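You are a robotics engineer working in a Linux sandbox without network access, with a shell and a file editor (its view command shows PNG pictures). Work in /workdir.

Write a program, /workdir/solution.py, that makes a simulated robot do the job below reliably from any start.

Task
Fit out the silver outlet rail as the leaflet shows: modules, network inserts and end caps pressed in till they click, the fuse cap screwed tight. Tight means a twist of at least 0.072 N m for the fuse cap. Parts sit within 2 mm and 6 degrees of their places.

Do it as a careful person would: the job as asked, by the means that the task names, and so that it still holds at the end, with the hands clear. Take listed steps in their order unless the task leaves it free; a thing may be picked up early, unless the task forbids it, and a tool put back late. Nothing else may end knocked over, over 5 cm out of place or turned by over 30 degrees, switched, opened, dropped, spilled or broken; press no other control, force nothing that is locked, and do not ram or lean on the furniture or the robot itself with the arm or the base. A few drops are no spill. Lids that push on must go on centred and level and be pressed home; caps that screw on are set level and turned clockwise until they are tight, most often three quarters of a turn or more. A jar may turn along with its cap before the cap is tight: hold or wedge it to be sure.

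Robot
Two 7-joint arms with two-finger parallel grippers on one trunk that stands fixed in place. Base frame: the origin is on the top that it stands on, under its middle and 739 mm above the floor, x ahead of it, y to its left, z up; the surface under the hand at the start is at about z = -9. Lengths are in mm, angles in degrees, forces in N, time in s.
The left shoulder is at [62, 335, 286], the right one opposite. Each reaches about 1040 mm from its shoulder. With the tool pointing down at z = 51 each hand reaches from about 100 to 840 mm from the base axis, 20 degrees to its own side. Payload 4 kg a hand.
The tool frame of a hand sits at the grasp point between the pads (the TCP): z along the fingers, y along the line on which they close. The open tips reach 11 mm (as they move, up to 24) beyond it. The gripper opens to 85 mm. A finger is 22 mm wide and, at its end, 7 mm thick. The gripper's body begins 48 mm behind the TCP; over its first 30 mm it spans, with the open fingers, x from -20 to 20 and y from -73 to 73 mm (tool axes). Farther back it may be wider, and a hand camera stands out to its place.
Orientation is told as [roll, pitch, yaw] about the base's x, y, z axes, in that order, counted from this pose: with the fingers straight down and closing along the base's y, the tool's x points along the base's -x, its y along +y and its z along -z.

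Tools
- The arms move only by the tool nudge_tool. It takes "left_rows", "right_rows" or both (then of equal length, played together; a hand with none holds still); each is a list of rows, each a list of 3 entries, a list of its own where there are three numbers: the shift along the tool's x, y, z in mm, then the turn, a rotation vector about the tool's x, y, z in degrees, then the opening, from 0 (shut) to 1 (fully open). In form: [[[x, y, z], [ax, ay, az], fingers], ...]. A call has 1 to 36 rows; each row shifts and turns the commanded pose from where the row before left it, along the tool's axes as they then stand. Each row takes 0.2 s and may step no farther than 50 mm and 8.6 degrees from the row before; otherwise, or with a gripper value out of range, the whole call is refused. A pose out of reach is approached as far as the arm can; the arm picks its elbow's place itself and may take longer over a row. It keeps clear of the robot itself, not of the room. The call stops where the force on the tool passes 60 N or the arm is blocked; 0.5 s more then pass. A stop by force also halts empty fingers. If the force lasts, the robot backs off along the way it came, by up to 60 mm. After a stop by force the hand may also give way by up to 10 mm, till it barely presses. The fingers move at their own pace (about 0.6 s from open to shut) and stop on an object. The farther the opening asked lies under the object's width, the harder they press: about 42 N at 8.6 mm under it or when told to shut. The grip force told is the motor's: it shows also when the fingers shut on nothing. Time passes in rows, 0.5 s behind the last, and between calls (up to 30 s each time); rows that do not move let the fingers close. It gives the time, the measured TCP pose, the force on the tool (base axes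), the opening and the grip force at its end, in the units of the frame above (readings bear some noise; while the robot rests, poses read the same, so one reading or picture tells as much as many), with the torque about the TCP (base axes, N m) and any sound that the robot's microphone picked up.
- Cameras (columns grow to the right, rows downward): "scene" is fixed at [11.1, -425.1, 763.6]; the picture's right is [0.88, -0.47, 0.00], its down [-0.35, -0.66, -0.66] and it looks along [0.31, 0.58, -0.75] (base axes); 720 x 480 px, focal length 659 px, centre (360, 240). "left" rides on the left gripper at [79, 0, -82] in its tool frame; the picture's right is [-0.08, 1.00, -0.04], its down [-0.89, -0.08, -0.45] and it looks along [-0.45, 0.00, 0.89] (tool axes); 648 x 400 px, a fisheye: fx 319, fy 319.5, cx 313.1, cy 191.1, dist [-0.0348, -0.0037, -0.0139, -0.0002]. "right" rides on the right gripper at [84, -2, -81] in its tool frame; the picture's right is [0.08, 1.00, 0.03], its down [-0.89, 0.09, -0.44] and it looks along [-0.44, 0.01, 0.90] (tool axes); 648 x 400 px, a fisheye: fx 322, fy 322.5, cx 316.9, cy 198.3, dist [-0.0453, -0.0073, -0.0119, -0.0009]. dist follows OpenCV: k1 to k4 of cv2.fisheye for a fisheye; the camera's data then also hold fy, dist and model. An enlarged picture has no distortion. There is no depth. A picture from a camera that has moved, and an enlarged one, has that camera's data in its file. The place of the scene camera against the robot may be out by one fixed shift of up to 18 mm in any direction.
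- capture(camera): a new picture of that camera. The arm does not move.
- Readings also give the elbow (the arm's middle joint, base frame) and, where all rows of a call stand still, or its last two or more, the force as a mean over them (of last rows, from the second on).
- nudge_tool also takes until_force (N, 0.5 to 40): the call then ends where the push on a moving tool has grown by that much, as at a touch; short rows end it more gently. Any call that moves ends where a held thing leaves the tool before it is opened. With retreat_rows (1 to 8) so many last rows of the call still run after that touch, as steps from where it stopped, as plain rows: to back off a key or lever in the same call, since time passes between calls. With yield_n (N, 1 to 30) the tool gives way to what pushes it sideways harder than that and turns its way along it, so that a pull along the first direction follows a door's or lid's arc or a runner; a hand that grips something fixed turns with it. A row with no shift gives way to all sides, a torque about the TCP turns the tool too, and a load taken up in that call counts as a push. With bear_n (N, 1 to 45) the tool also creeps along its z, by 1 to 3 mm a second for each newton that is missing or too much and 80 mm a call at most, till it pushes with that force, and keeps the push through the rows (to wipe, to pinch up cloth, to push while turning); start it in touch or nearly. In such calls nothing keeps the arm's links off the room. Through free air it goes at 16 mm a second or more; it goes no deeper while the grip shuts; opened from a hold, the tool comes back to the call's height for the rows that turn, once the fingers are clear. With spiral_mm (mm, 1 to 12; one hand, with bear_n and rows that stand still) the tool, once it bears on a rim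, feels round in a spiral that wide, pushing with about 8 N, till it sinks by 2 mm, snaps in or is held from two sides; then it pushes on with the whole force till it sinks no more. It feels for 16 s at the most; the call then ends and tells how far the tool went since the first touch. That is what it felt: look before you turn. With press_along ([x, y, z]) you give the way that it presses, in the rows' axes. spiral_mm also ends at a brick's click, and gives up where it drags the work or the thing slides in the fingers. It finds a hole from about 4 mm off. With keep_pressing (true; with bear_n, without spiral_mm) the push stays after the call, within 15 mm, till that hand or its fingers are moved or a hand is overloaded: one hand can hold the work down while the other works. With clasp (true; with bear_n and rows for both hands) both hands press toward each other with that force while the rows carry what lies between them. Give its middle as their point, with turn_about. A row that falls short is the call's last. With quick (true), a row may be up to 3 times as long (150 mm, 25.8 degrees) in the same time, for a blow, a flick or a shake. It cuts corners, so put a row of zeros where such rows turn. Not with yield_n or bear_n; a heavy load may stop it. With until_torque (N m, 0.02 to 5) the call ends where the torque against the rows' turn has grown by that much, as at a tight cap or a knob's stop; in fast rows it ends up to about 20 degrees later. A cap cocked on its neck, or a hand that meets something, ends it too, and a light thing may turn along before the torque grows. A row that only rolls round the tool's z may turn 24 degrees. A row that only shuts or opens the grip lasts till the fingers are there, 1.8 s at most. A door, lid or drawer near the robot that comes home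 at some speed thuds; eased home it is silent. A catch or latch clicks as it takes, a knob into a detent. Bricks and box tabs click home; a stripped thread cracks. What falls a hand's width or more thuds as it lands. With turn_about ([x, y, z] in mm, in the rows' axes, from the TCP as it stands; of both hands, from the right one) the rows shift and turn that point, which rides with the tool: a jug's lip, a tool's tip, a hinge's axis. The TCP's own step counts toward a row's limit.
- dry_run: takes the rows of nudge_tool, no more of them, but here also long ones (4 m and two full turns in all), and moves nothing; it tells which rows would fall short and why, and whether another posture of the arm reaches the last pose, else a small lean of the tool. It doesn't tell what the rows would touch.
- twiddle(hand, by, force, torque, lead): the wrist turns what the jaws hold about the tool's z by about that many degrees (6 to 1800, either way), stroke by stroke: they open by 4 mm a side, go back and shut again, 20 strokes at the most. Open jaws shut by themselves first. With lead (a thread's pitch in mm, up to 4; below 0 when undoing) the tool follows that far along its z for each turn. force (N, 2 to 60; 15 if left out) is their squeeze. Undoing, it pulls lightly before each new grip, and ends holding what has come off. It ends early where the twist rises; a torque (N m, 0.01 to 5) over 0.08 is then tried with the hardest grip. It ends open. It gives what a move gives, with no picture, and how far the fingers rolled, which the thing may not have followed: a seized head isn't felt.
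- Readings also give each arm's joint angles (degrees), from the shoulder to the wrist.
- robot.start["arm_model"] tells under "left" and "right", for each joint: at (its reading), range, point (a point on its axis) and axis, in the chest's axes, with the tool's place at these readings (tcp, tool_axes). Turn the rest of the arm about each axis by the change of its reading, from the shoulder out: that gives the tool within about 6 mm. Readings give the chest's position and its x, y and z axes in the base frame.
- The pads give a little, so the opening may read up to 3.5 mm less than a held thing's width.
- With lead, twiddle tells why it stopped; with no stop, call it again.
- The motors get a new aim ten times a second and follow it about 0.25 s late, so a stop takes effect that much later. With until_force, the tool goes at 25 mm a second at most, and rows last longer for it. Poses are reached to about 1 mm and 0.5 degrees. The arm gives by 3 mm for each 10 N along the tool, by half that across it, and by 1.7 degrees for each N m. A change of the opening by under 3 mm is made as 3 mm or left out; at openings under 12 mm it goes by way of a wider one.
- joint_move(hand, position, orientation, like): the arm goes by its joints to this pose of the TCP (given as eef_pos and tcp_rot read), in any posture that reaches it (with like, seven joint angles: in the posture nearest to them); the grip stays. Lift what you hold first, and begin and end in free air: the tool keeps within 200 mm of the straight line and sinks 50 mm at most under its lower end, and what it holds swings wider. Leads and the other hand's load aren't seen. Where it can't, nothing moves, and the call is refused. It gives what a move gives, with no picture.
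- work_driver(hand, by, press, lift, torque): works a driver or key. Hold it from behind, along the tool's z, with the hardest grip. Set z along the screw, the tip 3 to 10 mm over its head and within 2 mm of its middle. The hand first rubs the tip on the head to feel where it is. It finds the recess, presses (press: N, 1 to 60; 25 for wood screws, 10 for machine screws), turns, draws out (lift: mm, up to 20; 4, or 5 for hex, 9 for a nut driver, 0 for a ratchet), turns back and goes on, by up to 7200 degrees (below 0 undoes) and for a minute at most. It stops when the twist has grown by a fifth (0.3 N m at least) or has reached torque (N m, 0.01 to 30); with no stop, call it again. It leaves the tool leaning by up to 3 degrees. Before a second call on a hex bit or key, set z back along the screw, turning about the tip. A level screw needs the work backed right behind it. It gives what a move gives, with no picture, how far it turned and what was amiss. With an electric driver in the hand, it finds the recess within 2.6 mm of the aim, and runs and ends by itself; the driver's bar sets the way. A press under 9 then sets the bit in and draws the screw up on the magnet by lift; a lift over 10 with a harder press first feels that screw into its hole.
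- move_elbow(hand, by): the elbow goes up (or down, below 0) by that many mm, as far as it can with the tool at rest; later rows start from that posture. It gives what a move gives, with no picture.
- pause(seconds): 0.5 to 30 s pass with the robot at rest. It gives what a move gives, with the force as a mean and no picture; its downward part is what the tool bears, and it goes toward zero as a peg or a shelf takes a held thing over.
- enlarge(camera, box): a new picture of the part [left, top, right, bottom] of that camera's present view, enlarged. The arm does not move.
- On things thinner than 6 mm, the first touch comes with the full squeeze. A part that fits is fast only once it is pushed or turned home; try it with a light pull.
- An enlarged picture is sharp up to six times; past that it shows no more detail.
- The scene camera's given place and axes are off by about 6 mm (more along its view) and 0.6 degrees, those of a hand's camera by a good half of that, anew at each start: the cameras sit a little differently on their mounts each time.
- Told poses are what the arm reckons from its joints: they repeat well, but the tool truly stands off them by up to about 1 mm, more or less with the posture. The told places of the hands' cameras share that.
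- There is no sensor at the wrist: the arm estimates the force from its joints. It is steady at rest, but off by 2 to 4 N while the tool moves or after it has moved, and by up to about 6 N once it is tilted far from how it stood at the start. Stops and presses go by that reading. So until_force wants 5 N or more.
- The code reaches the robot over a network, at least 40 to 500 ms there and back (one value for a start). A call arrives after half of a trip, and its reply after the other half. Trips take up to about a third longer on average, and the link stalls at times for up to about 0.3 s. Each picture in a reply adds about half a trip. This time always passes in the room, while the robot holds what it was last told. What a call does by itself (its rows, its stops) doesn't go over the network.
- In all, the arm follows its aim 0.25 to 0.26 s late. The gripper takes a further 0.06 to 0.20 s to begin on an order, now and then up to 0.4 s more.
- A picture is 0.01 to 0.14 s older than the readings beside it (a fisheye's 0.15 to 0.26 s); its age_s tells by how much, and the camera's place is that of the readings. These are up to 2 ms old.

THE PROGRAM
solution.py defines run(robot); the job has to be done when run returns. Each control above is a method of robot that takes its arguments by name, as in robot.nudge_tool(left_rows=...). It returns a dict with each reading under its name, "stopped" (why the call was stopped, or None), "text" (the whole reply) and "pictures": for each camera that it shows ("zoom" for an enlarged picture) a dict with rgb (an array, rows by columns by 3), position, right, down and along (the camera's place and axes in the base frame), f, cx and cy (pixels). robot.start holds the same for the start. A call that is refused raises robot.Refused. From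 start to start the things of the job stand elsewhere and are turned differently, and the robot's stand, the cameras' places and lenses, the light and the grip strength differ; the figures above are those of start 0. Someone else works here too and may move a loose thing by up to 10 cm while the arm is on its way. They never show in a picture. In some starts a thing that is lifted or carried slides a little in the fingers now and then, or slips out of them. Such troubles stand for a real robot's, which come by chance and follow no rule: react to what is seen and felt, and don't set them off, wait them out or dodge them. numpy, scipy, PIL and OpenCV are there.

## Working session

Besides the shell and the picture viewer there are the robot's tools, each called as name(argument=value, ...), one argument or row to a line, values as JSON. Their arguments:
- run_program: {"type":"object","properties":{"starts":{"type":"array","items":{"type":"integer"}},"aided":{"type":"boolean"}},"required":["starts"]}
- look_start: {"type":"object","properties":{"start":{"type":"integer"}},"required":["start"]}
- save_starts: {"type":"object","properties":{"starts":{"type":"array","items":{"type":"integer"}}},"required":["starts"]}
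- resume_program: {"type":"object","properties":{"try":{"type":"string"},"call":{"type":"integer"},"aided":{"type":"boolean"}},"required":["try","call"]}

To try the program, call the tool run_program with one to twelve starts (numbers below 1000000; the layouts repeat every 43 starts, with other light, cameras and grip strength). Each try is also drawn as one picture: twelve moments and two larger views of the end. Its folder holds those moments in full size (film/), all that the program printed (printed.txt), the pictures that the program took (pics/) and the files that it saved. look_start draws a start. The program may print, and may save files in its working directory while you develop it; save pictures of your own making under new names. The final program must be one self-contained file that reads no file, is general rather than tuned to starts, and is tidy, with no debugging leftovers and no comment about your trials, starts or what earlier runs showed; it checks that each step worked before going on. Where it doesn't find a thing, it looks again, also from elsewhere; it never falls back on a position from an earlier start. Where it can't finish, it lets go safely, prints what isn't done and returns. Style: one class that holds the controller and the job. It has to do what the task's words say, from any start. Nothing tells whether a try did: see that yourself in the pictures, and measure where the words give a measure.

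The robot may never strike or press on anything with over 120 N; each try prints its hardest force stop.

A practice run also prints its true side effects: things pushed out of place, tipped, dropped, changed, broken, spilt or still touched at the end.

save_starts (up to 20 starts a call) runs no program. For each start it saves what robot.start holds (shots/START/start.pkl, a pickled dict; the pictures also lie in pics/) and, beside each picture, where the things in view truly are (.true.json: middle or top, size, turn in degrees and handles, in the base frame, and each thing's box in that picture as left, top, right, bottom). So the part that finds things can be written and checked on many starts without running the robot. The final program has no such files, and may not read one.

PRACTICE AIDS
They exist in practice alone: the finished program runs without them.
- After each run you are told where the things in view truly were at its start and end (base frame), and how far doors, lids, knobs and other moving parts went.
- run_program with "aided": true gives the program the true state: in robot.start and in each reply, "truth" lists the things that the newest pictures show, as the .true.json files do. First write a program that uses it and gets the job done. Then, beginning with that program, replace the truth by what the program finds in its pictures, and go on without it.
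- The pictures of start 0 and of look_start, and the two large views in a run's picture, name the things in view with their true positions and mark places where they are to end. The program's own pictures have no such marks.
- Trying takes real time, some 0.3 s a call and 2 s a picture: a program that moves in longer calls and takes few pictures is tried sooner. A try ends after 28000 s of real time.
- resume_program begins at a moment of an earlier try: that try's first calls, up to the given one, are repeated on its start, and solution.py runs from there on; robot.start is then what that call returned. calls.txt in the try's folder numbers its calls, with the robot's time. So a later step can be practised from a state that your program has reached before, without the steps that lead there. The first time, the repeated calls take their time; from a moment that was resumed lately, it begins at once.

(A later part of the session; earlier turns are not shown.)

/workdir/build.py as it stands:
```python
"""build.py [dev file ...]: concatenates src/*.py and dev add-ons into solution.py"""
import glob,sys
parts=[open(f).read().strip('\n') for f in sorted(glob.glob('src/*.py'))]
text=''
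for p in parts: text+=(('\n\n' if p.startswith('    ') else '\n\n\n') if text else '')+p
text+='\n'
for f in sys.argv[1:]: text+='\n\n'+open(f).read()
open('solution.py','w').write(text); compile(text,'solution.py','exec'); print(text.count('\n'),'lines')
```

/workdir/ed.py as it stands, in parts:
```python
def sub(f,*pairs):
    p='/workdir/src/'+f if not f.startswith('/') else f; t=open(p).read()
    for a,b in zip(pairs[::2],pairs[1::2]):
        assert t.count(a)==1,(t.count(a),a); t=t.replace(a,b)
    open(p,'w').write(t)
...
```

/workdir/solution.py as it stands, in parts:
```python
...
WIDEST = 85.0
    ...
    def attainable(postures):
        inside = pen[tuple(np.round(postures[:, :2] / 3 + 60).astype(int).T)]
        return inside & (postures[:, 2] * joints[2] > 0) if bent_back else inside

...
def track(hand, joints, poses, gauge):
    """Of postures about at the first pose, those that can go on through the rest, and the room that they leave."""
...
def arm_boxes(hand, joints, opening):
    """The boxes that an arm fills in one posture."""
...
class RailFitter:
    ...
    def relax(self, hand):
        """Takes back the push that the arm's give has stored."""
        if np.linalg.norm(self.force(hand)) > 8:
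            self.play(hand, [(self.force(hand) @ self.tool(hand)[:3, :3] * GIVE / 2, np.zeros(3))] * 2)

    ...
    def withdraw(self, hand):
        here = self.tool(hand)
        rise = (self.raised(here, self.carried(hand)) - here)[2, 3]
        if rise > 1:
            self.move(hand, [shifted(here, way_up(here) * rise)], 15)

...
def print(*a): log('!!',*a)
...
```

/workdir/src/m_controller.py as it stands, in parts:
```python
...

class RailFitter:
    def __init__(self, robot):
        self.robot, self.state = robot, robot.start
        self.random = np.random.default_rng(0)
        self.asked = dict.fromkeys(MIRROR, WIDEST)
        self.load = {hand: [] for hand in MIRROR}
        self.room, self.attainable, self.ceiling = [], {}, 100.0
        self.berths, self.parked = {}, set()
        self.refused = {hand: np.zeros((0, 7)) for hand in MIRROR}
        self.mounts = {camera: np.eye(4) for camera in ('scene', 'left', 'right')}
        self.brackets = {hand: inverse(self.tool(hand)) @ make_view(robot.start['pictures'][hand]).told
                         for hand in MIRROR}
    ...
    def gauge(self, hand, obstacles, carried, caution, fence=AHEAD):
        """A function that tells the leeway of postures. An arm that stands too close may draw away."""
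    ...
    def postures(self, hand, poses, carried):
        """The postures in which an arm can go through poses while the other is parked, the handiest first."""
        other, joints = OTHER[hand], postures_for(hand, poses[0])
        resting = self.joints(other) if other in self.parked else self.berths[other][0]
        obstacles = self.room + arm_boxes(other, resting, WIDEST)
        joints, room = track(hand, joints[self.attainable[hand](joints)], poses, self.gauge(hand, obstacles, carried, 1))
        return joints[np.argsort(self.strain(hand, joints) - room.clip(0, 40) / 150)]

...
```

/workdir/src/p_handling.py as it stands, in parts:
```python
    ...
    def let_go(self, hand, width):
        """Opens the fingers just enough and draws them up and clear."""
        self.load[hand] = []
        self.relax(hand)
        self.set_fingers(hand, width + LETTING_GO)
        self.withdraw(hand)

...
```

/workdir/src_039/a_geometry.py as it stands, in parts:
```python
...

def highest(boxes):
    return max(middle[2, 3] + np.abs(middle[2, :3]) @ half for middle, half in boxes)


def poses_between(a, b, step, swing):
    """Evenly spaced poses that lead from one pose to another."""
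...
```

```bash
cd /workdir && cp -r src src_044 && cat ed.py && python - <<'E'
from ed import *
sub('a_geometry.py','''def highest(boxes):
    return max(middle[2, 3] + np.abs(middle[2, :3]) @ half for middle, half in boxes)


''','')
sub('p_handling.py','''        self.relax(hand)
        self.withdraw(hand)
        if not seat.done and''','''        if seat.done and not self.clicked:
            print(f'{seat.kind}: no click was heard, but it sits at its full depth')
        self.relax(hand)
        self.withdraw(hand)
        if not seat.done and''')
E
grep -n "highest" src/*.py; python build.py; awk 'length>120{print FILENAME": "FNR": "length}' solution.py; python -m pyflakes solution.py 2>&1 | head; grep -n "#" solution.py | grep -v "# ---" | head -30
```

```text
def sub(f,*pairs):
    p='/workdir/src/'+f if not f.startswith('/') else f; t=open(p).read()
    for a,b in zip(pairs[::2],pairs[1::2]):
        assert t.count(a)==1,(t.count(a),a); t=t.replace(a,b)
    open(p,'w').write(t)
def func(f,name,new):
    """replaces a whole def"""
    import re
    p='/workdir/src/'+f; L=open(p).read().split('\n')
    i=[k for k,l in enumerate(L) if re.match(r'\s*def %s\('%name,l)]; assert len(i)==1,(name,i); i=i[0]
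    ind=len(L[i])-len(L[i].lstrip()); j=i+1
    while j<len(L) and (not L[j].strip() or len(L[j])-len(L[j].lstrip())>ind): j+=1
    while not L[j-1].strip(): j-=1
    new=new.strip('\n').split('\n') if new.strip() else []
    if not new:
        while j<len(L)-1 and not L[j].strip(): j+=1
    open(p,'w').write('\n'.join(L[:i]+new+L[j:]))
2068 lines
solution.py: 1293: 121
python3.13: No module named pyflakes
15:# Poses are 4 x 4 matrices in the base frame. Lengths are in mm, angles in degrees.
147:# The kit's shapes, at size 1. A part stands on z = 0 as it does in the rail, x along the rail.
393:# Seeing: shapes are searched for by their edges, fitted to them, and judged by edges and colours.
832:# The arms. Joint angles come as rows of seven, many postures at a time.
1039:# Holds. A hold is a pair of a part's faces and the tool's axes in the part's frame.
```

```bash
cd /workdir && cat src/c_vision2.py src/d_arm.py
```

```text
def make_area(views, corners, margin, cell, known=()):
    """A grid over the bench that spans some points, for a search in what the views show beside known boxes."""
    low, high = np.min(corners, 0)[:2] - margin, np.max(corners, 0)[:2] + margin
    grid = np.stack(np.meshgrid(*(np.arange(a, b, cell) for a, b in zip(low, high)), [0.0], indexing='ij'), -1)
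    masks = [np.ones(view.rgb.shape[:2], np.float32) for view in views]
    for (view, mask), (middle, half) in itertools.product(zip(views, masks), known):
        outline = apply(middle, CORNERS * (half + 1.5))
        if within(view.pose, outline)[:, 2].min() > 10:
            cv2.fillConvexPoly(mask, cv2.convexHull(np.int32(project(view, outline))), 0)
    return Record(views=views, masks=masks, grid=np.float32(grid[:, :, 0]), cell=cell, layers={})


def evidence(area, height):
    """Maps of the area at a height: what speaks for an edge in each of eight directions, and for each colour."""
    level = round(height / (2 * area.cell))
    if level not in area.layers:
        points = area.grid + Z * level * 2 * area.cell
        coarse = points[2::5, 2::5]
        maps = np.zeros((8 + len(COLOURS), *points.shape[:2]), np.float32)
        cover = np.full(points.shape[:2], 0.4, np.float32)
        for view, mask in zip(area.views, area.masks):
            seen = in_sight(view, coarse.reshape(-1, 3)).reshape(coarse.shape[:2])
            if seen.any():
                distance = np.median(np.linalg.norm(coarse[seen] - view.pose[:3, 3], axis=1))
                seen = cv2.resize(np.float32(seen), points.shape[1::-1])
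                rows, columns = (slice(indices.min(), indices.max() + 1) for indices in np.nonzero(seen))
                pixels = project(view, points[rows, columns])
                flat = sample(view, 0.6 * area.cell * view.focal[0] / distance, pixels)
                seen = seen[rows, columns] * values_at(mask, pixels)
                maps[:, rows, columns] += seen * np.array(edge_maps(flat) + colour_scores(view, flat))
                cover[rows, columns] += seen
        area.layers[level] = np.int8(100 * maps / cover)
    return area.layers[level]


def edge_maps(image):
    dx, dy = cv2.Sobel(image, -1, 0, 1) / 3, cv2.Sobel(image, -1, 1, 0) / 3
    xx, yy, xy = ((a * b) @ np.ones(3, np.float32) for a, b in ((dx, dx), (dy, dy), (dx, dy)))
    squares = [np.maximum(float(np.cos(angle)) * (yy - xx) - float(np.sin(angle)) * 2 * xy - (xx + yy) / 2, 0)
               for angle in np.arange(8) * np.pi / 4]
    return [square / (square + 0.1 ** 2) - 0.25 for square in squares]


def search(shape, poses, area, colour_share, count=1, detail=40):
    """Slides a shape over an area in each of some poses. Gives the best places as (score, pose)."""
    rim = int(max(np.abs(apply(pose, shape.points)[:, :2]).max() for pose in poses) / area.cell) + 2
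    places = area.grid[rim:-rim, rim:-rim]
    rows, columns = places.shape[:2]
    best, which = np.full((rows, columns), -9, np.float32), np.zeros((rows, columns), int)

    def mean_map(points, channels, most):
        total = np.zeros(best.shape, np.int16)
        chosen = np.linspace(0, len(points) - 1, most).astype(int)
        for point, channel in zip(points[chosen], channels[chosen]):
            i, j = rim + round(point[0] / area.cell), rim + round(point[1] / area.cell)
            total += evidence(area, point[2])[channel, i:i + rows, j:j + columns]
        return total / np.float32(100 * most)

    for index, pose in enumerate(poses):
        above, tangents = within(pose, Z * 1e5), shape.tangents @ pose[:3, :3].T
        edges = facing_edges(shape, above) & (np.abs(tangents[:, 2]) < 0.9)
        directions = np.round(np.arctan2(tangents[:, 1], tangents[:, 0]) * 8 / np.pi).astype(int) % 8
        score = mean_map(apply(pose, shape.points[edges]), directions[edges], detail)
        if colour_share:
            spots = (shape.facing @ pose[2, :3] > 0.5) & ~hidden(shape.cores, shape.spots, above, -0.4)
            score += colour_share * mean_map(apply(pose, shape.spots[spots]), 8 + shape.colours[spots], detail // 2)
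        which[score > best] = index
        best = np.maximum(best, score)
    peaks = sorted(zip(*np.nonzero(best >= cv2.dilate(best, np.ones((9, 9))))), key=lambda at: -best[at])
    return [(float(best[at]), shifted(poses[which[at]], places[at])) for at in peaks[:count]]


def board_guesses(view):
    """Poses and sizes that the board may have, by one picture of the whole bench."""
    shape, area = board_shape(), make_area([view], [[180, -300], [440, 240]], 330, 4)
    poses = [yawed(yaw) for yaw in np.arange(-130, -49, 2)]
    found = [(score, pose, scale) for scale in np.arange(0.9, 1.11, 0.02)
             for score, pose in search(scaled(shape, scale), poses, area, 0, 3, 130)]
    guesses = []
    for _, pose, scale in sorted(found, key=lambda guess: -guess[0]):
        if all(apart(pose, other)[0] > 20 for other, _ in guesses):
            guesses.append((pose, scale))
    return guesses[:5]


def find_board(views, guesses):
    """Fits each guess. Gives how well the best one shows (0 to 1), its pose, its size and the cameras' corrections."""
    shape, results = board_shape(), []
    for pose, scale in guesses:
        copies = [Record(**vars(view)) for view in views]
        pose, scale, mounts = calibrate(shape, pose, scale, copies, [16, 14, 12, 9, 7, 5, 4, 3], 5)
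        shown, due = edge_match(scaled(shape, scale), pose, copies, 2)
        results.append((shown / (due + 500), pose, scale, mounts))
    return max(results, key=lambda result: result[0])


def find_leaflet(views, board, known):
    """The leaflet that leans behind the board: how well it shows (0 to 1) and its pose."""
    shape, results = leaflet_shape(), []
    area = make_area(views, apply(board, [[x, y, 0] for x in (-160, 160) for y in (130, 250)]), 230, 3, known)
    area.grid[..., 2] = board[2, 3] - 3
    poses = [frame(axes=board[:3, :3] @ turn(Z * yaw) @ turn(X * 58)) for yaw in np.arange(-12, 12.1, 1.5)]
    for _, pose in search(shape, poses, area, 0, 8, 130):
        pose = fit_pose(shape, pose, views, [8, 6, 4, 3, 2, 2], [8, 8, 2, 2, 0.2, 2], board[:3, :3], known).pose
        shown, due = edge_match(shape, pose, views, 1.5, known)
        results.append((shown / (due + 300), pose))
    return max(results, key=lambda result: result[0])


def read_order(view, leaflet):
    """How plainly the leaflet's view from above reads (0 to 1), and the modules that it shows in the bays."""
    def samples(points):
        return sample(view, 1.2, project(view, apply(leaflet, PLAN_ON_LEAFLET + points * PLAN_SCALE)))

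    kinds, readings = [*PITCHES, 'white'], []
    paper = np.median(samples(np.linspace([-150, -50, 0], [150, -50, 0])[None]), (0, 1))
    lit = Record(grey=(np.exp(paper) - 40) / 2.3)
    fields = np.array([[[x + dx, y, 0] for dx in (-7, 0, 7) for y in (-21, -18, 18, 21)]
                       for x in [x for x, _ in BAYS] + list(TONGUES)])
    misfit = np.array([[PITCHES[kind] != pitch for kind in kinds] for _, pitch in BAYS])
    for shift in itertools.product(range(-36, 37, 3), (-4, 0, 4), [0]):
        scores = np.mean(colour_scores(lit, samples(fields + shift)), 2).T
        table = scores[:len(BAYS), [COLOURS.index(kind) for kind in kinds]] - 9 * misfit
        bays, chosen = linear_sum_assignment(table, maximize=True)
        clarity = np.mean([*table[bays, chosen], *scores[len(BAYS):, COLOURS.index('blue')]])
        readings.append((clarity, [kinds[index] for index in chosen]))
    return max(readings)


def lying_poses(shape):
    """Groups of the poses in which a part can lie on level ground."""
    sweeps = (90, 360, 0, 90) if shape.round else (180, 360, 360, 180)
    return [[yawed(yaw) @ rest for yaw in range(first, first + 90, 10)]
            for rest, sweep in zip(resting_poses(shape), sweeps) for first in range(0, sweep, 90)]


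def tumbled_poses(shape):
    """Groups of the poses in which a part can end up when it falls on other things."""
    turns = [turn(Z * yaw) @ turn(Y * tilt) @ turn(Z * spin) for tilt in range(0, 181, 30)
             for yaw in np.linspace(0, 360, 1 + int(15 * np.sin(np.radians(tilt))), endpoint=False)
             for spin in ([0] if shape.round else range(0, 180, 18))]
    return [[frame(Z * height, axes) @ frame(-shape.middle) for axes in turns[first::3]]
            for height in range(12, 70, 11) for first in range(3)]


def sightings(shape, groups, views, area, screens, solids):
    """The ways in which a part may well lie in an area, clear of solid boxes, the likeliest first."""
    def is_clear(pose):
        return np.mean(distance_to(solids, apply(pose, 0.6 * shape.spots + 0.4 * shape.middle)) < 0) < 0.5

    def fitted(pose):
        middle = apply(pose, shape.middle)
        return fit_pose(shape, pose, [view for view in views if in_sight(view, middle[None])[0]],
                        [5, 4, 3, 2, 1.5, 1], [4, 4, 4, 8, 8, 10],
                        screens=[screen for screen in screens if distance_to([screen], middle) < 80])

    def ranked(found):
        return sorted((sighting for sighting in found if sighting.credible and is_clear(sighting.pose)),
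                      key=lambda sighting: -sighting.weight)

    guesses, tried = [], []
    for poses in groups:
        guesses += [guess for guess in search(shape, poses, area, 0.5, 12) if is_clear(guess[1])][:4]
    guesses.sort(key=lambda guess: -guess[0])
    for score, pose in guesses:
        crowd = sum(differing(shape, pose, other)[0] < 20 for other in tried)
        if score > max(0.25, guesses[0][0] - 0.25) and len(tried) < 24 and crowd < max(8, len(groups) - 4):
            tried.append(pose)
    found = [fitted(pose) for pose in tried]
    for _ in range(2):
        perched = [sighting for sighting in sorted(found, key=lambda sighting: -sighting.weight)[:3]
                   if apply(sighting.pose, shape.middle)[2] > area.grid[..., 2].max() + 25]
        found += [fitted(shifted(pose, -Z * drop)) for sighting in perched
                  for pose in look_alikes(shape, sighting.pose) for drop in (7, 15)]
    return ranked(found + [fitted(pose) for best in ranked(found)[:1] for pose in look_alikes(shape, best.pose)])


def likeliest(shape, pose, fitted, doubt, ways=4):
    """The fit of a part's pose, unless that of a look-alike has more weight, by more than the doubt."""
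    alikes = look_alikes(shape, pose)[:ways]
    fits = [fitted(alike) for alike in alikes]
    best = max(range(len(fits)), key=lambda index: fits[index].weight)
    if best:
        fits[0] = max(fits[0], fitted(fits[best].pose @ inverse(alikes[best]) @ pose), key=lambda fit: fit.weight)
    return fits[best if fits[best].weight > fits[0].weight + doubt else 0]

# ---------------------------------------------------------------------------------------------
# The arms. Joint angles come as rows of seven, many postures at a time.
# ---------------------------------------------------------------------------------------------

MIRROR = {'left': np.array([1, 1, 1]), 'right': np.array([1, -1, 1])}
OTHER = {'left': 'right', 'right': 'left'}
SENSES = {'left': np.array([-1, 1, 1, 1, 1, 1, 1]), 'right': np.array([1, 1, -1, 1, -1, 1, -1])}
JOINT_RANGE = np.array([175, 126, 175, 145, 175, 117, 175])
JOINT_COST = np.array([1, 1, 1, 1, 0.6, 0.6, 0.2])
JOINT_RESERVE = np.array([7, 7, 7, 3, 7, 5, 7])
JOINT_STRIDE = np.array([35, 35, 35, 35, 35, 35, 45])
SHOULDER = np.array([60.0, 330.0, 285.8])
UPPER_ARM, FOREARM, HAND, ELBOW_RADIUS = 420.8, 314.3, 309.5, 68.0
LINKS = [(Z, [0, 5.4, 0]), (Y, [0, 6.4, UPPER_ARM / 2]), (Z, [0, -6.4, UPPER_ARM / 2]), (Y, [0, -6.4, FOREARM]),
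         (Z, [0, 0, 0]), (Y, [0, 0, 0]), (Z, [0, 0, HAND])]
HALF_TURN = np.diag([-1.0, -1.0, 1.0])
WIDEST = 85.0
GIVE = np.array([0.15, 0.15, 0.3])
STILL = np.zeros((7, 3))
FORESIGHT = np.array([15, 0, 4, 4, 4, 0])
AHEAD = box([60, -1000, -100], [1000, 1000, 520])


def tip_reach(opening):
    """How far the fingertips stand out beyond the TCP."""
    return np.sqrt(57.5 ** 2 - (opening / 2 - 5.7) ** 2) - 33


def gripper_boxes(opening):
    """A hand in its tool frame: the two pads, the fingers behind them, the body and the camera."""
    tip, half = tip_reach(opening), opening / 2
    fingers = [(11, half, half + 7.5, tip, tip - 38), (14, half - 2, half + 24, tip - 33, tip - 48),
               (20, half - 12, half + 33, tip - 44, -92)]
    return [box([-x, side * inner, front], [x, side * outer, back])
            for x, inner, outer, front, back in fingers for side in (-1, 1)] + [
        box([-30, -38, -62], [30, 38, -100]), box([-38, -38, -100], [38, 38, -300]),
        box([-56, -15, -85], [-32, 15, -123]), box([60, -24, -76], [105, 24, -122]),
        box([38, -47, -143], [82, 47, -167])]


def spins(axis, angles):
    cross, angles = np.cross(np.eye(3), axis), np.radians(angles)[:, None, None]
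    return np.eye(3) + np.sin(angles) * cross + (1 - np.cos(angles)) * (cross @ cross)


def arm_chain(hand, joints):
    """For each posture, the joints' places and axes and the tool's pose."""
    place, axes = np.tile(SHOULDER * MIRROR[hand], (len(joints), 1)), np.eye(3)
    pivots, hinges = [], []
    for (axis, link), angles in zip(LINKS, (joints * SENSES[hand]).T):
        axes = axes @ spins(axis, angles)
        pivots.append(place)
        hinges.append(axes @ axis)
        place = place + axes @ (link * MIRROR[hand])
    tools = np.tile(np.eye(4), (len(joints), 1, 1))
    tools[:, :3, :3], tools[:, :3, 3] = axes @ HALF_TURN, place
    return np.stack(pivots, 1), np.stack(hinges, 1) * SENSES[hand][:, None], tools


def follow(hand, joints, pose):
    """The postures that reach a nearby pose with the least joint motion, and which of them do."""
    for _ in range(3):
        pivots, hinges, tools = arm_chain(hand, joints)
        miss = np.hstack([(pose - tools)[:, :3, 3] / 300,
                          Rotation.from_matrix(pose[:3, :3] @ tools[:, :3, :3].swapaxes(1, 2)).as_rotvec()])
        rates = np.concatenate([np.cross(hinges, tools[:, None, :3, 3] - pivots) / 300, hinges], 2)
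        step = rates @ np.linalg.solve(rates.swapaxes(1, 2) @ rates + 1e-4 * np.eye(6), miss[..., None])
        joints = joints + np.degrees(step[..., 0]).clip(-25, 25)
    return joints, np.abs(miss).max(1) < 0.005


def postures_for(hand, pose):
    """Postures that about reach a pose, with the elbow all around its circle."""
    wrist = pose[:3, 3] - HAND * pose[:3, 2] - SHOULDER * MIRROR[hand]
    span = np.linalg.norm(wrist)
    if not 245 < span < 715:
        return np.zeros((0, 7))
    bend = np.degrees(np.arccos((span ** 2 - UPPER_ARM ** 2 - FOREARM ** 2) / (2 * UPPER_ARM * FOREARM)))
    rise = np.degrees(np.arccos((span ** 2 + UPPER_ARM ** 2 - FOREARM ** 2) / (2 * UPPER_ARM * span)))
    aim = turn(Z * np.degrees(np.arctan2(wrist[1], wrist[0]))) @ turn(Y * angle_between(Z, wrist))
    upper = aim @ spins(Z, np.arange(-105, 106, 10)) @ turn(Y * -rise)
    rest = (upper @ turn(Y * bend)).swapaxes(1, 2) @ pose[:3, :3] @ HALF_TURN

    def both_ways(matrices):
        angles = Rotation.from_matrix(matrices).as_euler('ZYZ', degrees=True)
        return angles, (angles * [1, -1, 1] + [360, 180, 360]) % 360 - 180

    return np.vstack([np.column_stack([shoulder, np.full(len(upper), bend), hand_end])
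                      for shoulder in both_ways(upper) for hand_end in both_ways(rest)]) * SENSES[hand]


def leeway(hand, joints, obstacles, carried, fence=AHEAD):
    """For each posture, what there is to spare: around the arm, around the hand, in the joints, in the
    arm's stretch, in the tool's lean and inside the box that the tool is to stay in.

    carried is the boxes that ride with the tool. The figures are scaled to be about as worrying
    as so many mm at the elbow.
    """
    pivots, hinges, tools = arm_chain(hand, joints)
    shoulder, elbow, wrist, tip = pivots[:, 1], pivots[:, 3], pivots[:, 4], tools[:, :3, 3]
    balls = [(elbow, ELBOW_RADIUS), (elbow - 35 * MIRROR[hand][1] * hinges[:, 3], ELBOW_RADIUS), (wrist, 72)]
    balls += [(shoulder + (elbow - shoulder) * share, 68) for share in (0.4, 0.55, 0.7, 0.85)]
    balls += [(elbow + (wrist - elbow) * share, 64) for share in (0.2, 0.35, 0.5, 0.65, 0.8)]
    balls += [(wrist + (tip - wrist) * share, 62 - 40 * share) for share in (0.2, 0.4, 0.6)]
    corners = np.vstack([apply(middle, CORNERS * half) for middle, half in carried])
    corners = corners @ tools[:, :3, :3].swapaxes(1, 2) + tip[:, None]
    centres, radii = zip(*balls)
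    return np.column_stack([(distance_to(obstacles, np.stack(centres, 1)) - radii).min(1),
                            8 * (distance_to(obstacles, corners).min(1) + 3),
                            3 * (JOINT_RANGE - JOINT_RESERVE - np.abs(joints)).min(1), 3 * (joints[:, 3] - 25),
                            300 * (-tools[:, 2, 2] - 0.4), -3 * distance_to([fence], tip)])


def elbow_range(hand, joints, obstacles):
    """A test of which postures an arm can get to from this one, since the shelf may pen its elbow in."""
    cells = np.mgrid[-180:181:3, -180:181:3].reshape(2, -1).T
    elbows = arm_chain(hand, np.pad(cells, [(0, 0), (0, 5)]))[0][:, 3]
    free = distance_to(obstacles, elbows) > ELBOW_RADIUS + 14
    free &= (np.abs(cells) < (JOINT_RANGE - JOINT_RESERVE)[:2]).all(1)
    labels = cv2.connectedComponents(np.uint8(free).reshape(121, 121), connectivity=4)[1]
    pen = labels == labels.flat[np.argmin(np.linalg.norm(cells - joints[:2], axis=1) + 1000 * ~free)]
    pen, bent_back = cv2.dilate(np.uint8(pen), np.ones((3, 3))) > 0, not pen[:, 60:].any()

    def attainable(postures):
        inside = pen[tuple(np.round(postures[:, :2] / 3 + 60).astype(int).T)]
        return inside & (postures[:, 2] * joints[2] > 0) if bent_back else inside

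    return attainable


def track(hand, joints, poses, gauge):
    """Of postures about at the first pose, those that can go on through the rest, and the room that they leave."""
    starts, room = None, np.full(len(joints), 1e3)
    for pose in [poses[0]] + [step for a, b in itertools.pairwise(poses) for step in poses_between(a, b, 60, 13)]:
        if len(joints) == 0:
            return joints, room
        joints, reached = follow(hand, joints, pose)
        spare = gauge(joints)
        good = reached & (spare >= 0).all(1)
        starts, joints = (joints if starts is None else starts)[good], joints[good]
        room = np.minimum(room, spare[:, 0])[good]
    return starts, room


def arm_boxes(hand, joints, opening):
    """The boxes that an arm fills in one posture."""
    pivots, _, tools = arm_chain(hand, joints[None])
    boxes = placed(gripper_boxes(opening), tools[0])
    for start, end, radius in ((pivots[0, 1], pivots[0, 3], 55), (pivots[0, 3], pivots[0, 4], 48)):
        boxes.append(box([-radius] * 3, [radius, radius, np.linalg.norm(end - start) + radius],
                         frame(start, align(Z, end - start))))
    return boxes


def find_way(start, goals, is_free, random, rounds):
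    """Postures with free straight lines between them, from start to one of the goals, or None.

    Where no single line does, two trees of postures grow toward each other.
    """
    def open_line(a, b):
        line = np.linspace(a, b, int(np.abs(a - b).max() / 2.5) + 2)
        return is_free(line[::6]).all() and is_free(line).all()

    def branch(tree, index):
        return [] if index < 0 else branch(tree, tree.parents[index]) + [tree.nodes[index]]

    def straightened(way):
        if len(way) < 3:
            return way
        ahead = next(index for index in range(len(way) - 1, 0, -1) if index == 1 or open_line(way[0], way[index]))
        return way[:1] + straightened(way[ahead:])

    for goal in goals:
        if open_line(start, goal):
            return [start, goal]
    trees = [Record(nodes=nodes, parents=[-1] * len(nodes)) for nodes in (start[None], goals)]
    for tree, other in [trees, trees[::-1]] * rounds:
        aims = np.vstack([random.choice(other.nodes, 10), random.uniform(-JOINT_RANGE, JOINT_RANGE, (20, 7))])
        aims[:, 3] = np.abs(aims[:, 3])
        nearest = cdist(aims * JOINT_COST, tree.nodes * JOINT_COST).argmin(1)
        lines = np.linspace(tree.nodes[nearest], tree.nodes[nearest] + 36 * unit(aims - tree.nodes[nearest]), 8)[1:]
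        grown = is_free(lines.reshape(-1, 7)).reshape(7, -1).all(0)
        if grown.any():
            spans = cdist(lines[-1, grown] * JOINT_COST, other.nodes * JOINT_COST)
            ours, theirs = np.add(np.unravel_index(spans.argmin(), spans.shape), [len(tree.nodes), 0])
            tree.nodes, tree.parents = np.vstack([tree.nodes, lines[-1, grown]]), [*tree.parents, *nearest[grown]]
            if open_line(tree.nodes[ours], other.nodes[theirs]):
                way = branch(tree, ours) + branch(other, theirs)[::-1]
                return straightened(way if tree is trees[0] else way[::-1])
    return None
```

```bash
cd /workdir && python - <<'E'
from ed import *
sub('m_controller.py','''        obstacles = self.room + arm_boxes(other, resting, WIDEST)
        joints, room = track(hand, joints[self.attainable[hand](joints)], poses, self.gauge(hand, obstacles, carried, 1))
''','''        spare = self.gauge(hand, self.room + arm_boxes(other, resting, WIDEST), carried, 1)
        joints, room = track(hand, joints[self.attainable[hand](joints)], poses, spare)
''','''class RailFitter:
    def __init__''','''class RailFitter:
    """The controller of both arms, what it knows of the bench, and the job."""

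    def __init__''')
E
python build.py; awk 'length>120{print FILENAME": "FNR": "length}' solution.py
python - <<'E'
import ast,re
t=open('/workdir/solution.py').read(); tree=ast.parse(t)
names=[n.name for n in ast.walk(tree) if isinstance(n,(ast.FunctionDef,ast.ClassDef))]
names+=[x.id for n in tree.body if isinstance(n,ast.Assign) for tg in n.targets for x in ast.walk(tg) if isinstance(x,ast.Name)]
print([n for n in names if len(re.findall(r'\b%s\b'%n,t))<2])
print(re.findall(r'open\(|pickle|truth|import \w+',t))
E
cp solution.py final_a.py; md5sum solution.py
```

```text
2070 lines
['run', '__init__']
['import contextlib', 'import itertools', 'import re', 'import SimpleNamespace', 'import cv2', 'import numpy', 'import linear_sum_assignment', 'import ConvexHull', 'import cdist', 'import Rotation']
262a28183a7cb9d272842c8132384e71  solution.py
```

run_program(
  starts=[237,238,239,240,241,242,243,244],
)

```text
start 237: the program ran to its end; ended at 1582 s after 650 calls; force stops 0; side effects: none; picture: runs/045_start237/film.png
truly, at the start (base frame, mm): black switch module middle [281.0, 63.0, 19.0], turned 79.0 degrees; grey fuse module middle [336.0, 145.0, 18.0], turned 4.0 degrees; white mains module middle [273.0, 149.0, 18.0], turned 43.0 degrees; white mains module middle [366.0, -77.0, 18.0], turned 22.0 degrees; red backup module middle [261.0, -149.0, 18.0], turned 79.0 degrees; green charger module middle [265.0, -77.0, 18.0], turned 110.0 degrees; yellow video module middle [274.0, -225.0, 18.0], turned -78.0 degrees; teal data module middle [370.0, -175.0, 18.0], turned -17.0 degrees; fuse cap middle [226.0, -368.0, 14.0], turned 120.0 degrees; network insert middle [266.0, -287.0, 8.0], turned -159.0 degrees; blue end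 cap middle [345.0, 23.0, 10.0], turned 71.0 degrees; network insert middle [322.0, -387.0, 8.0], turned -63.0 degrees; blue end cap middle [337.0, -306.0, 10.0], turned 143.0 degrees; outlet rail leaflet middle [532.0, -120.0, 127.0], turned -90.0 degrees; teal t-shirt middle [242.0, -544.0, 35.0], its own corners (two of the hem, then the upper outer ends) [[379.0, -586.0, -4.0], [242.0, -563.0, -4.0], [327.0, -466.0, -3.0], [313.0, -622.0, -5.0]], the middle of its top edge [102.0, -538.0, 4.0], 13% lying open; outlet kit board middle [254.0, -128.0, 4.0], turned -89.0 degrees
truly, at the end (base frame, mm): black switch module middle [174.0, 8.0, 32.0], turned 91.0 degrees; grey fuse module middle [174.0, -23.0, 30.0], turned -89.0 degrees; white mains module middle [176.0, -108.0, 30.0], turned 91.0 degrees; white mains module middle [175.0, -62.0, 30.0], turned 91.0 degrees; red backup module middle [177.0, -155.0, 30.0], turned 91.0 degrees; green charger module middle [177.0, -194.0, 30.0], turned 91.0 degrees; yellow video module middle [178.0, -225.0, 30.0], turned -89.0 degrees; teal data module middle [178.0, -263.0, 30.0], turned -89.0 degrees; fuse cap middle [174.0, -23.0, 51.0], turned -103.0 degrees; network insert middle [166.0, -264.0, 47.0], turned -89.0 degrees; blue end cap middle [173.0, 36.0, 26.0], turned -89.0 degrees; network insert middle [190.0, -263.0, 47.0], turned 91.0 degrees; blue end cap middle [179.0, -299.0, 26.0], turned 91.0 degrees; teal t-shirt middle [242.0, -544.0, 35.0], its own corners (two of the hem, then the upper outer ends) [[379.0, -586.0, -4.0], [242.0, -563.0, -4.0], [327.0, -466.0, -3.0], [313.0, -622.0, -5.0]], the middle of its top edge [102.0, -538.0, 4.0], 13% lying open; rooting pot middle [217.0, 796.0, 18.0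], turned -89.0 degrees; plant cutting middle [293.0, 798.0, 40.0], turned 121.0 degrees
green: it is not where it was
insert: it slipped out of the fingers
end cap: it slipped out of the fingers
end cap: it slipped out of the fingers
The rail is fitted out.

start 238: the program ran to its end; ended at 1099 s after 496 calls; force stops 0; side effects: none; picture: runs/045_start238/film.png
truly, at the start (base frame, mm): black switch module middle [399.0, -163.0, 16.0], turned -16.0 degrees; grey fuse module middle [373.0, 78.0, 18.0], turned -157.0 degrees; white mains module middle [336.0, 139.0, 18.0], turned 179.0 degrees; white mains module middle [443.0, -88.0, 18.0], turned -94.0 degrees; red backup module middle [375.0, -83.0, 18.0], turned 176.0 degrees; green charger module middle [353.0, 12.0, 18.0], turned -145.0 degrees; yellow video module middle [362.0, 200.0, 18.0], turned -113.0 degrees; teal data module middle [471.0, 51.0, 17.0], turned 81.0 degrees; fuse cap middle [503.0, -224.0, 9.0], turned -30.0 degrees; network insert middle [360.0, -206.0, 12.0], turned -9.0 degrees; blue end cap middle [445.0, 214.0, 11.0], turned -41.0 degrees; network insert middle [285.0, -272.0, 9.0], turned 44.0 degrees; blue end cap middle [438.0, -267.0, 11.0], turned 50.0 degrees; outlet rail leaflet middle [638.0, -51.0, 128.0], turned -81.0 degrees; teal t-shirt middle [372.0, -466.0, 37.0], its own corners (two of the hem, then the upper outer ends) [[513.0, -494.0, -3.0], [374.0, -485.0, -3.0], [449.0, -380.0, -2.0], [451.0, -536.0, -4.0]], the middle of its top edge [232.0, -474.0, 5.0], 13% lying open; outlet kit board middle [344.0, -51.0, 5.0], turned -83.0 degrees
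truly, at the end (base frame, mm): black switch module middle [255.0, 72.0, 31.0], turned -84.0 degrees; grey fuse module middle [258.0, 43.0, 30.0], turned 96.0 degrees; white mains module middle [262.0, 5.0, 30.0], turned 96.0 degrees; white mains module middle [267.0, -39.0, 30.0], turned -84.0 degrees; red backup module middle [272.0, -84.0, 30.0], turned 97.0 degrees; green charger module middle [276.0, -121.0, 30.0], turned -84.0 degrees; yellow video module middle [280.0, -151.0, 30.0], turned -84.0 degrees; teal data module middle [284.0, -188.0, 30.0], turned 96.0 degrees; fuse cap middle [258.0, 43.0, 50.0], turned -25.0 degrees; network insert middle [273.0, -189.0, 46.0], turned -84.0 degrees; blue end cap middle [252.0, 99.0, 26.0], turned 96.0 degrees; network insert middle [295.0, -187.0, 46.0], turned 96.0 degrees; blue end cap middle [288.0, -222.0, 26.0], turned 97.0 degrees; teal t-shirt middle [372.0, -466.0, 37.0], its own corners (two of the hem, then the upper outer ends) [[513.0, -494.0, -3.0], [374.0, -485.0, -3.0], [449.0, -380.0, -2.0], [451.0, -536.0, -4.0]], the middle of its top edge [232.0, -474.0, 5.0], 13% lying open; clear dome middle [375.0, 884.0, 35.0], turned -83.0 degrees; clear dome middle [367.0, 959.0, 35.0], turned -83.0 degrees
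insert: the fingers did not close on it
The rail is fitted out.

start 239: the program ran to its end; ended at 1335 s after 615 calls; force stops 0; side effects: none; picture: runs/045_start239/film.png
truly, at the start (base frame, mm): black switch module middle [188.0, -282.0, 13.0], turned 102.0 degrees; grey fuse module middle [491.0, 87.0, 9.0], turned -4.0 degrees; white mains module middle [371.0, 134.0, 15.0], turned -48.0 degrees; white mains module middle [384.0, -122.0, 15.0], turned 106.0 degrees; red backup module middle [302.0, -128.0, 15.0], turned 30.0 degrees; green charger module middle [361.0, -30.0, 15.0], turned 162.0 degrees; yellow video module middle [355.0, 237.0, 9.0], turned 168.0 degrees; teal data module middle [443.0, -31.0, 15.0], turned 40.0 degrees; fuse cap middle [480.0, -198.0, 4.0], turned 29.0 degrees; network insert middle [262.0, -274.0, 6.0], turned -97.0 degrees; blue end cap middle [442.0, 142.0, 8.0], turned -4.0 degrees; network insert middle [291.0, -345.0, 0.0], turned -32.0 degrees; blue end cap middle [374.0, -261.0, 8.0], turned 164.0 degrees; outlet rail leaflet middle [604.0, -113.0, 126.0], turned -100.0 degrees; teal t-shirt middle [224.0, -467.0, 34.0], its own corners (two of the hem, then the upper outer ends) [[352.0, -532.0, -5.0], [221.0, -485.0, -6.0], [321.0, -405.0, -4.0], [281.0, -556.0, -6.0]], the middle of its top edge [88.0, -435.0, 2.0], 13% lying open; outlet kit board middle [310.0, -59.0, 2.0], turned -99.0 degrees
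truly, at the end (base frame, mm): black switch module middle [258.0, 85.0, 29.0], turned 81.0 degrees; grey fuse module middle [253.0, 55.0, 27.0], turned 81.0 degrees; white mains module middle [248.0, 18.0, 27.0], turned -99.0 degrees; white mains module middle [241.0, -26.0, 27.0], turned 81.0 degrees; red backup module middle [233.0, -70.0, 27.0], turned 81.0 degrees; green charger module middle [227.0, -107.0, 27.0], turned -99.0 degrees; yellow video module middle [223.0, -136.0, 27.0], turned -99.0 degrees; teal data module middle [217.0, -173.0, 27.0], turned 81.0 degrees; fuse cap middle [253.0, 55.0, 47.0], turned -15.0 degrees; network insert middle [228.0, -175.0, 43.0], turned 81.0 degrees; blue end cap middle [263.0, 111.0, 23.0], turned 81.0 degrees; network insert middle [206.0, -171.0, 43.0], turned 81.0 degrees; blue end cap middle [212.0, -207.0, 23.0], turned 81.0 degrees; teal t-shirt middle [224.0, -467.0, 34.0], its own corners (two of the hem, then the upper outer ends) [[352.0, -532.0, -5.0], [221.0, -485.0, -6.0], [321.0, -405.0, -4.0], [281.0, -556.0, -6.0]], the middle of its top edge [88.0, -435.0, 2.0], 13% lying open; rooting pot middle [439.0, 857.0, 17.0], turned -99.0 degrees; plant cutting middle [513.0, 845.0, 39.0], turned 111.0 degrees
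fuse cap: the left arm does not get there
end cap: the fingers did not close on it
The rail is fitted out.

start 240: the program ran to its end; ended at 1231 s after 590 calls; force stops 0; side effects: none; picture: runs/045_start240/film.png
truly, at the start (base frame, mm): black switch module middle [270.0, -153.0, 24.0], turned 124.0 degrees; grey fuse module middle [442.0, -85.0, 16.0], turned -156.0 degrees; white mains module middle [351.0, 28.0, 22.0], turned -46.0 degrees; white mains module middle [307.0, -221.0, 22.0], turned -63.0 degrees; red backup module middle [365.0, -260.0, 22.0], turned 113.0 degrees; green charger module middle [253.0, -288.0, 22.0], turned 136.0 degrees; yellow video module middle [290.0, -29.0, 22.0], turned -143.0 degrees; teal data module middle [426.0, -167.0, 20.0], turned 120.0 degrees; fuse cap middle [351.0, -465.0, 19.0], turned -64.0 degrees; network insert middle [291.0, -340.0, 13.0], turned 34.0 degrees; blue end cap middle [425.0, -1.0, 15.0], turned -133.0 degrees; network insert middle [174.0, -435.0, 13.0], turned 146.0 degrees; blue end cap middle [355.0, -409.0, 27.0], turned -28.0 degrees; outlet rail leaflet middle [568.0, -219.0, 132.0], turned -97.0 degrees; outlet kit board middle [271.0, -202.0, 9.0], turned -97.0 degrees; outlet rail middle [195.0, -192.0, 23.0], turned -97.0 degrees
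truly, at the end (base frame, mm): black switch module middle [213.0, -59.0, 36.0], turned 83.0 degrees; grey fuse module middle [208.0, -89.0, 35.0], turned -97.0 degrees; white mains module middle [198.0, -171.0, 35.0], turned -98.0 degrees; white mains module middle [204.0, -126.0, 35.0], turned -97.0 degrees; red backup module middle [192.0, -216.0, 35.0], turned 83.0 degrees; green charger module middle [187.0, -254.0, 35.0], turned 83.0 degrees; yellow video module middle [183.0, -284.0, 35.0], turned -97.0 degrees; teal data module middle [178.0, -322.0, 35.0], turned 83.0 degrees; fuse cap middle [208.0, -89.0, 55.0], turned -22.0 degrees; network insert middle [190.0, -323.0, 51.0], turned -97.0 degrees; blue end cap middle [216.0, -32.0, 31.0], turned 83.0 degrees; network insert middle [167.0, -320.0, 51.0], turned 83.0 degrees; blue end cap middle [174.0, -356.0, 31.0], turned -97.0 degrees; teal t-shirt middle [198.0, -612.0, 41.0], its own corners (two of the hem, then the upper outer ends) [[327.0, -673.0, 1.0], [195.0, -630.0, 1.0], [293.0, -547.0, 2.0], [257.0, -699.0, 1.0]], the middle of its top edge [60.0, -585.0, 9.0], 13% lying open; outlet rail middle [195.0, -194.0, 23.0], turned -97.0 degrees; outlet kit board middle [271.0, -203.0, 9.0], turned -97.0 degrees
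The rail is fitted out.

start 241: the program ran to its end; ended at 1200 s after 496 calls; force stops 0; side effects: none; picture: runs/045_start241/film.png
truly, at the start (base frame, mm): black switch module middle [345.0, -130.0, 18.0], turned -117.0 degrees; grey fuse module middle [318.0, 21.0, 16.0], turned 55.0 degrees; white mains module middle [340.0, -61.0, 16.0], turned -99.0 degrees; white mains module middle [416.0, -47.0, 16.0], turned -53.0 degrees; red backup module middle [277.0, 201.0, 16.0], turned -177.0 degrees; green charger module middle [380.0, 102.0, 16.0], turned 4.0 degrees; yellow video module middle [322.0, 74.0, 16.0], turned -128.0 degrees; teal data module middle [418.0, 31.0, 16.0], turned -44.0 degrees; fuse cap middle [424.0, -154.0, 13.0], turned -4.0 degrees; network insert middle [372.0, -180.0, 8.0], turned 92.0 degrees; blue end cap middle [418.0, 219.0, 7.0], turned 39.0 degrees; network insert middle [306.0, -256.0, 8.0], turned -126.0 degrees; blue end cap middle [461.0, -206.0, 9.0], turned -162.0 degrees; outlet rail leaflet middle [600.0, 36.0, 127.0], turned -78.0 degrees; teal t-shirt middle [378.0, -436.0, 36.0], its own corners (two of the hem, then the upper outer ends) [[521.0, -451.0, -4.0], [382.0, -454.0, -4.0], [447.0, -343.0, -3.0], [463.0, -498.0, -4.0]], the middle of its top edge [240.0, -455.0, 4.0], 13% lying open; outlet kit board middle [313.0, -24.0, 3.0], turned -78.0 degrees
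truly, at the end (base frame, mm): black switch module middle [219.0, 84.0, 29.0], turned -78.0 degrees; grey fuse module middle [225.0, 56.0, 28.0], turned 102.0 degrees; white mains module middle [232.0, 21.0, 28.0], turned -79.0 degrees; white mains module middle [241.0, -21.0, 29.0], turned -78.0 degrees; red backup module middle [249.0, -64.0, 28.0], turned 102.0 degrees; green charger module middle [257.0, -99.0, 28.0], turned -78.0 degrees; yellow video module middle [262.0, -127.0, 28.0], turned -78.0 degrees; teal data module middle [270.0, -163.0, 28.0], turned -78.0 degrees; fuse cap middle [225.0, 56.0, 47.0], turned -25.0 degrees; network insert middle [259.0, -165.0, 44.0], turned 102.0 degrees; blue end cap middle [214.0, 110.0, 24.0], turned -78.0 degrees; network insert middle [281.0, -160.0, 44.0], turned -78.0 degrees; blue end cap middle [276.0, -195.0, 24.0], turned 102.0 degrees; teal t-shirt middle [379.0, -435.0, 35.0], its own corners (two of the hem, then the upper outer ends) [[520.0, -451.0, -4.0], [382.0, -454.0, -4.0], [447.0, -343.0, -3.0], [463.0, -498.0, -4.0]], the middle of its top edge [240.0, -455.0, 4.0], 13% lying open; plant cutting middle [178.0, 893.0, 41.0], turned 132.0 degrees; clear dome middle [261.0, 910.0, 34.0], turned -78.0 degrees
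The rail is fitted out.

start 242: the program ran to its end; ended at 1254 s after 630 calls; force stops 0; side effects: none; picture: runs/045_start242/film.png
truly, at the start (base frame, mm): black switch module middle [280.0, -104.0, 23.0], turned -7.0 degrees; grey fuse module middle [334.0, -1.0, 21.0], turned -126.0 degrees; white mains module middle [284.0, -189.0, 21.0], turned -141.0 degrees; white mains module middle [365.0, -93.0, 21.0], turned 100.0 degrees; red backup module middle [362.0, -193.0, 21.0], turned 97.0 degrees; green charger module middle [288.0, -40.0, 21.0], turned -123.0 degrees; yellow video module middle [289.0, -268.0, 21.0], turned -145.0 degrees; teal data module middle [258.0, 86.0, 21.0], turned 83.0 degrees; fuse cap middle [370.0, -332.0, 18.0], turned 37.0 degrees; network insert middle [323.0, -325.0, 12.0], turned 120.0 degrees; blue end cap middle [338.0, 81.0, 14.0], turned 147.0 degrees; network insert middle [233.0, -359.0, 12.0], turned 128.0 degrees; blue end cap middle [347.0, -395.0, 14.0], turned -78.0 degrees; outlet rail leaflet middle [512.0, -141.0, 131.0], turned -89.0 degrees; teal t-shirt middle [252.0, -567.0, 39.0], its own corners (two of the hem, then the upper outer ends) [[388.0, -608.0, 0.0], [252.0, -585.0, -1.0], [336.0, -488.0, 1.0], [322.0, -644.0, -1.0]], the middle of its top edge [112.0, -559.0, 7.0], 13% lying open; outlet kit board middle [265.0, -150.0, 7.0], turned -89.0 degrees
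truly, at the end (base frame, mm): black switch module middle [186.0, -14.0, 35.0], turned -89.0 degrees; grey fuse module middle [187.0, -45.0, 33.0], turned -89.0 degrees; white mains module middle [187.0, -84.0, 33.0], turned -89.0 degrees; white mains module middle [187.0, -130.0, 33.0], turned 91.0 degrees; red backup module middle [188.0, -176.0, 33.0], turned 91.0 degrees; green charger module middle [188.0, -215.0, 33.0], turned -89.0 degrees; yellow video module middle [189.0, -246.0, 33.0], turned -89.0 degrees; teal data module middle [189.0, -284.0, 34.0], turned -89.0 degrees; fuse cap middle [187.0, -45.0, 54.0], turned 78.0 degrees; network insert middle [177.0, -284.0, 51.0], turned 91.0 degrees; blue end cap middle [185.0, 13.0, 29.0], turned -89.0 degrees; network insert middle [201.0, -284.0, 51.0], turned 91.0 degrees; blue end cap middle [190.0, -319.0, 29.0], turned 91.0 degrees; teal t-shirt middle [252.0, -567.0, 39.0], its own corners (two of the hem, then the upper outer ends) [[388.0, -608.0, 0.0], [252.0, -585.0, -1.0], [336.0, -488.0, 1.0], [322.0, -644.0, -1.0]], the middle of its top edge [112.0, -559.0, 7.0], 13% lying open
The rail is fitted out.

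start 243: the program ran to its end; ended at 1456 s after 708 calls; force stops 0; side effects: none; picture: runs/045_start243/film.png
truly, at the start (base frame, mm): black switch module middle [304.0, -243.0, 18.0], turned -3.0 degrees; grey fuse module middle [369.0, 10.0, 20.0], turned -103.0 degrees; white mains module middle [375.0, -54.0, 20.0], turned -39.0 degrees; white mains module middle [437.0, -103.0, 20.0], turned -119.0 degrees; red backup module middle [379.0, 164.0, 20.0], turned 178.0 degrees; green charger module middle [398.0, 82.0, 20.0], turned -77.0 degrees; yellow video module middle [459.0, 209.0, 20.0], turned 40.0 degrees; teal data module middle [444.0, 11.0, 20.0], turned -85.0 degrees; fuse cap middle [396.0, -190.0, 17.0], turned -50.0 degrees; network insert middle [367.0, -243.0, 11.0], turned -139.0 degrees; blue end cap middle [509.0, 113.0, 10.0], turned -4.0 degrees; network insert middle [386.0, -291.0, 11.0], turned -165.0 degrees; blue end cap middle [458.0, -233.0, 13.0], turned 30.0 degrees; outlet rail leaflet middle [633.0, -56.0, 130.0], turned -94.0 degrees; teal t-shirt middle [290.0, -448.0, 38.0], its own corners (two of the hem, then the upper outer ends) [[422.0, -502.0, -1.0], [288.0, -467.0, -2.0], [381.0, -378.0, 0.0], [354.0, -532.0, -2.0]], the middle of its top edge [151.0, -429.0, 6.0], 13% lying open; outlet kit board middle [340.0, -35.0, 6.0], turned -94.0 degrees
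truly, at the end (base frame, mm): black switch module middle [271.0, 105.0, 34.0], turned -94.0 degrees; grey fuse module middle [269.0, 74.0, 33.0], turned -94.0 degrees; white mains module middle [266.0, 35.0, 33.0], turned -94.0 degrees; white mains module middle [263.0, -11.0, 33.0], turned -94.0 degrees; red backup module middle [260.0, -58.0, 33.0], turned 86.0 degrees; green charger module middle [257.0, -96.0, 33.0], turned -94.0 degrees; yellow video module middle [255.0, -127.0, 33.0], turned -94.0 degrees; teal data module middle [252.0, -166.0, 33.0], turned -94.0 degrees; fuse cap middle [269.0, 74.0, 53.0], turned 125.0 degrees; network insert middle [240.0, -165.0, 49.0], turned -94.0 degrees; blue end cap middle [273.0, 132.0, 29.0], turned 86.0 degrees; network insert middle [264.0, -167.0, 49.0], turned 86.0 degrees; blue end cap middle [250.0, -201.0, 29.0], turned 86.0 degrees; teal t-shirt middle [290.0, -448.0, 38.0], its own corners (two of the hem, then the upper outer ends) [[422.0, -502.0, -1.0], [288.0, -467.0, -2.0], [381.0, -378.0, 0.0], [354.0, -532.0, -2.0]], the middle of its top edge [151.0, -429.0, 6.0], 13% lying open; plant cutting middle [462.0, 884.0, 43.0], turned 116.0 degrees; clear dome middle [546.0, 878.0, 36.0], turned -94.0 degrees
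black: it is not where it was
grey: it slipped out of the fingers
green: it slipped out of the fingers
insert: it slipped out of the fingers
insert: it lies another way round
insert: it slipped out of the fingers
insert: it slipped out of the fingers
The rail is fitted out.

start 244: the program ran to its end; ended at 1148 s after 542 calls; force stops 0; side effects: none; picture: runs/045_start244/film.png
truly, at the start (base frame, mm): black switch module middle [321.0, -75.0, 17.0], turned 173.0 degrees; grey fuse module middle [388.0, 155.0, 19.0], turned -122.0 degrees; white mains module middle [347.0, 12.0, 19.0], turned -69.0 degrees; white mains module middle [419.0, -18.0, 19.0], turned -11.0 degrees; red backup module middle [433.0, 260.0, 19.0], turned -20.0 degrees; green charger module middle [337.0, 100.0, 19.0], turned 7.0 degrees; yellow video module middle [333.0, 218.0, 19.0], turned 90.0 degrees; teal data module middle [489.0, 84.0, 17.0], turned -73.0 degrees; fuse cap middle [433.0, -102.0, 18.0], turned -107.0 degrees; network insert middle [365.0, -124.0, 10.0], turned -25.0 degrees; blue end cap middle [501.0, 194.0, 9.0], turned -2.0 degrees; network insert middle [422.0, -236.0, 10.0], turned -155.0 degrees; blue end cap middle [390.0, -200.0, 12.0], turned 98.0 degrees; outlet rail leaflet middle [627.0, 22.0, 128.0], turned -92.0 degrees; teal t-shirt middle [297.0, -381.0, 37.0], its own corners (two of the hem, then the upper outer ends) [[431.0, -430.0, -3.0], [296.0, -399.0, -3.0], [386.0, -308.0, -2.0], [363.0, -462.0, -4.0]], the middle of its top edge [158.0, -366.0, 5.0], 13% lying open; outlet kit board middle [333.0, 34.0, 5.0], turned -92.0 degrees
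truly, at the end (base frame, mm): black switch module middle [260.0, 178.0, 33.0], turned -92.0 degrees; grey fuse module middle [259.0, 147.0, 32.0], turned -92.0 degrees; white mains module middle [257.0, 107.0, 32.0], turned -92.0 degrees; white mains module middle [255.0, 60.0, 32.0], turned -93.0 degrees; red backup module middle [253.0, 13.0, 32.0], turned -92.0 degrees; green charger module middle [252.0, -27.0, 32.0], turned -92.0 degrees; yellow video module middle [251.0, -58.0, 32.0], turned 88.0 degrees; teal data module middle [249.0, -98.0, 32.0], turned -93.0 degrees; fuse cap middle [259.0, 147.0, 53.0], turned -43.0 degrees; network insert middle [261.0, -98.0, 49.0], turned 88.0 degrees; blue end cap middle [261.0, 207.0, 28.0], turned 88.0 degrees; network insert middle [237.0, -97.0, 49.0], turned -93.0 degrees; blue end cap middle [247.0, -134.0, 28.0], turned -93.0 degrees; teal t-shirt middle [297.0, -381.0, 37.0], its own corners (two of the hem, then the upper outer ends) [[431.0, -430.0, -3.0], [296.0, -399.0, -3.0], [386.0, -308.0, -2.0], [363.0, -462.0, -4.0]], the middle of its top edge [158.0, -366.0, 5.0], 13% lying open; rooting pot middle [351.0, 959.0, 20.0], turned -92.0 degrees; rooting pot middle [354.0, 1034.0, 20.0], turned -92.0 degrees
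white: it slipped out of the fingers
end cap: the left arm cannot reach there
The rail is fitted out.
```

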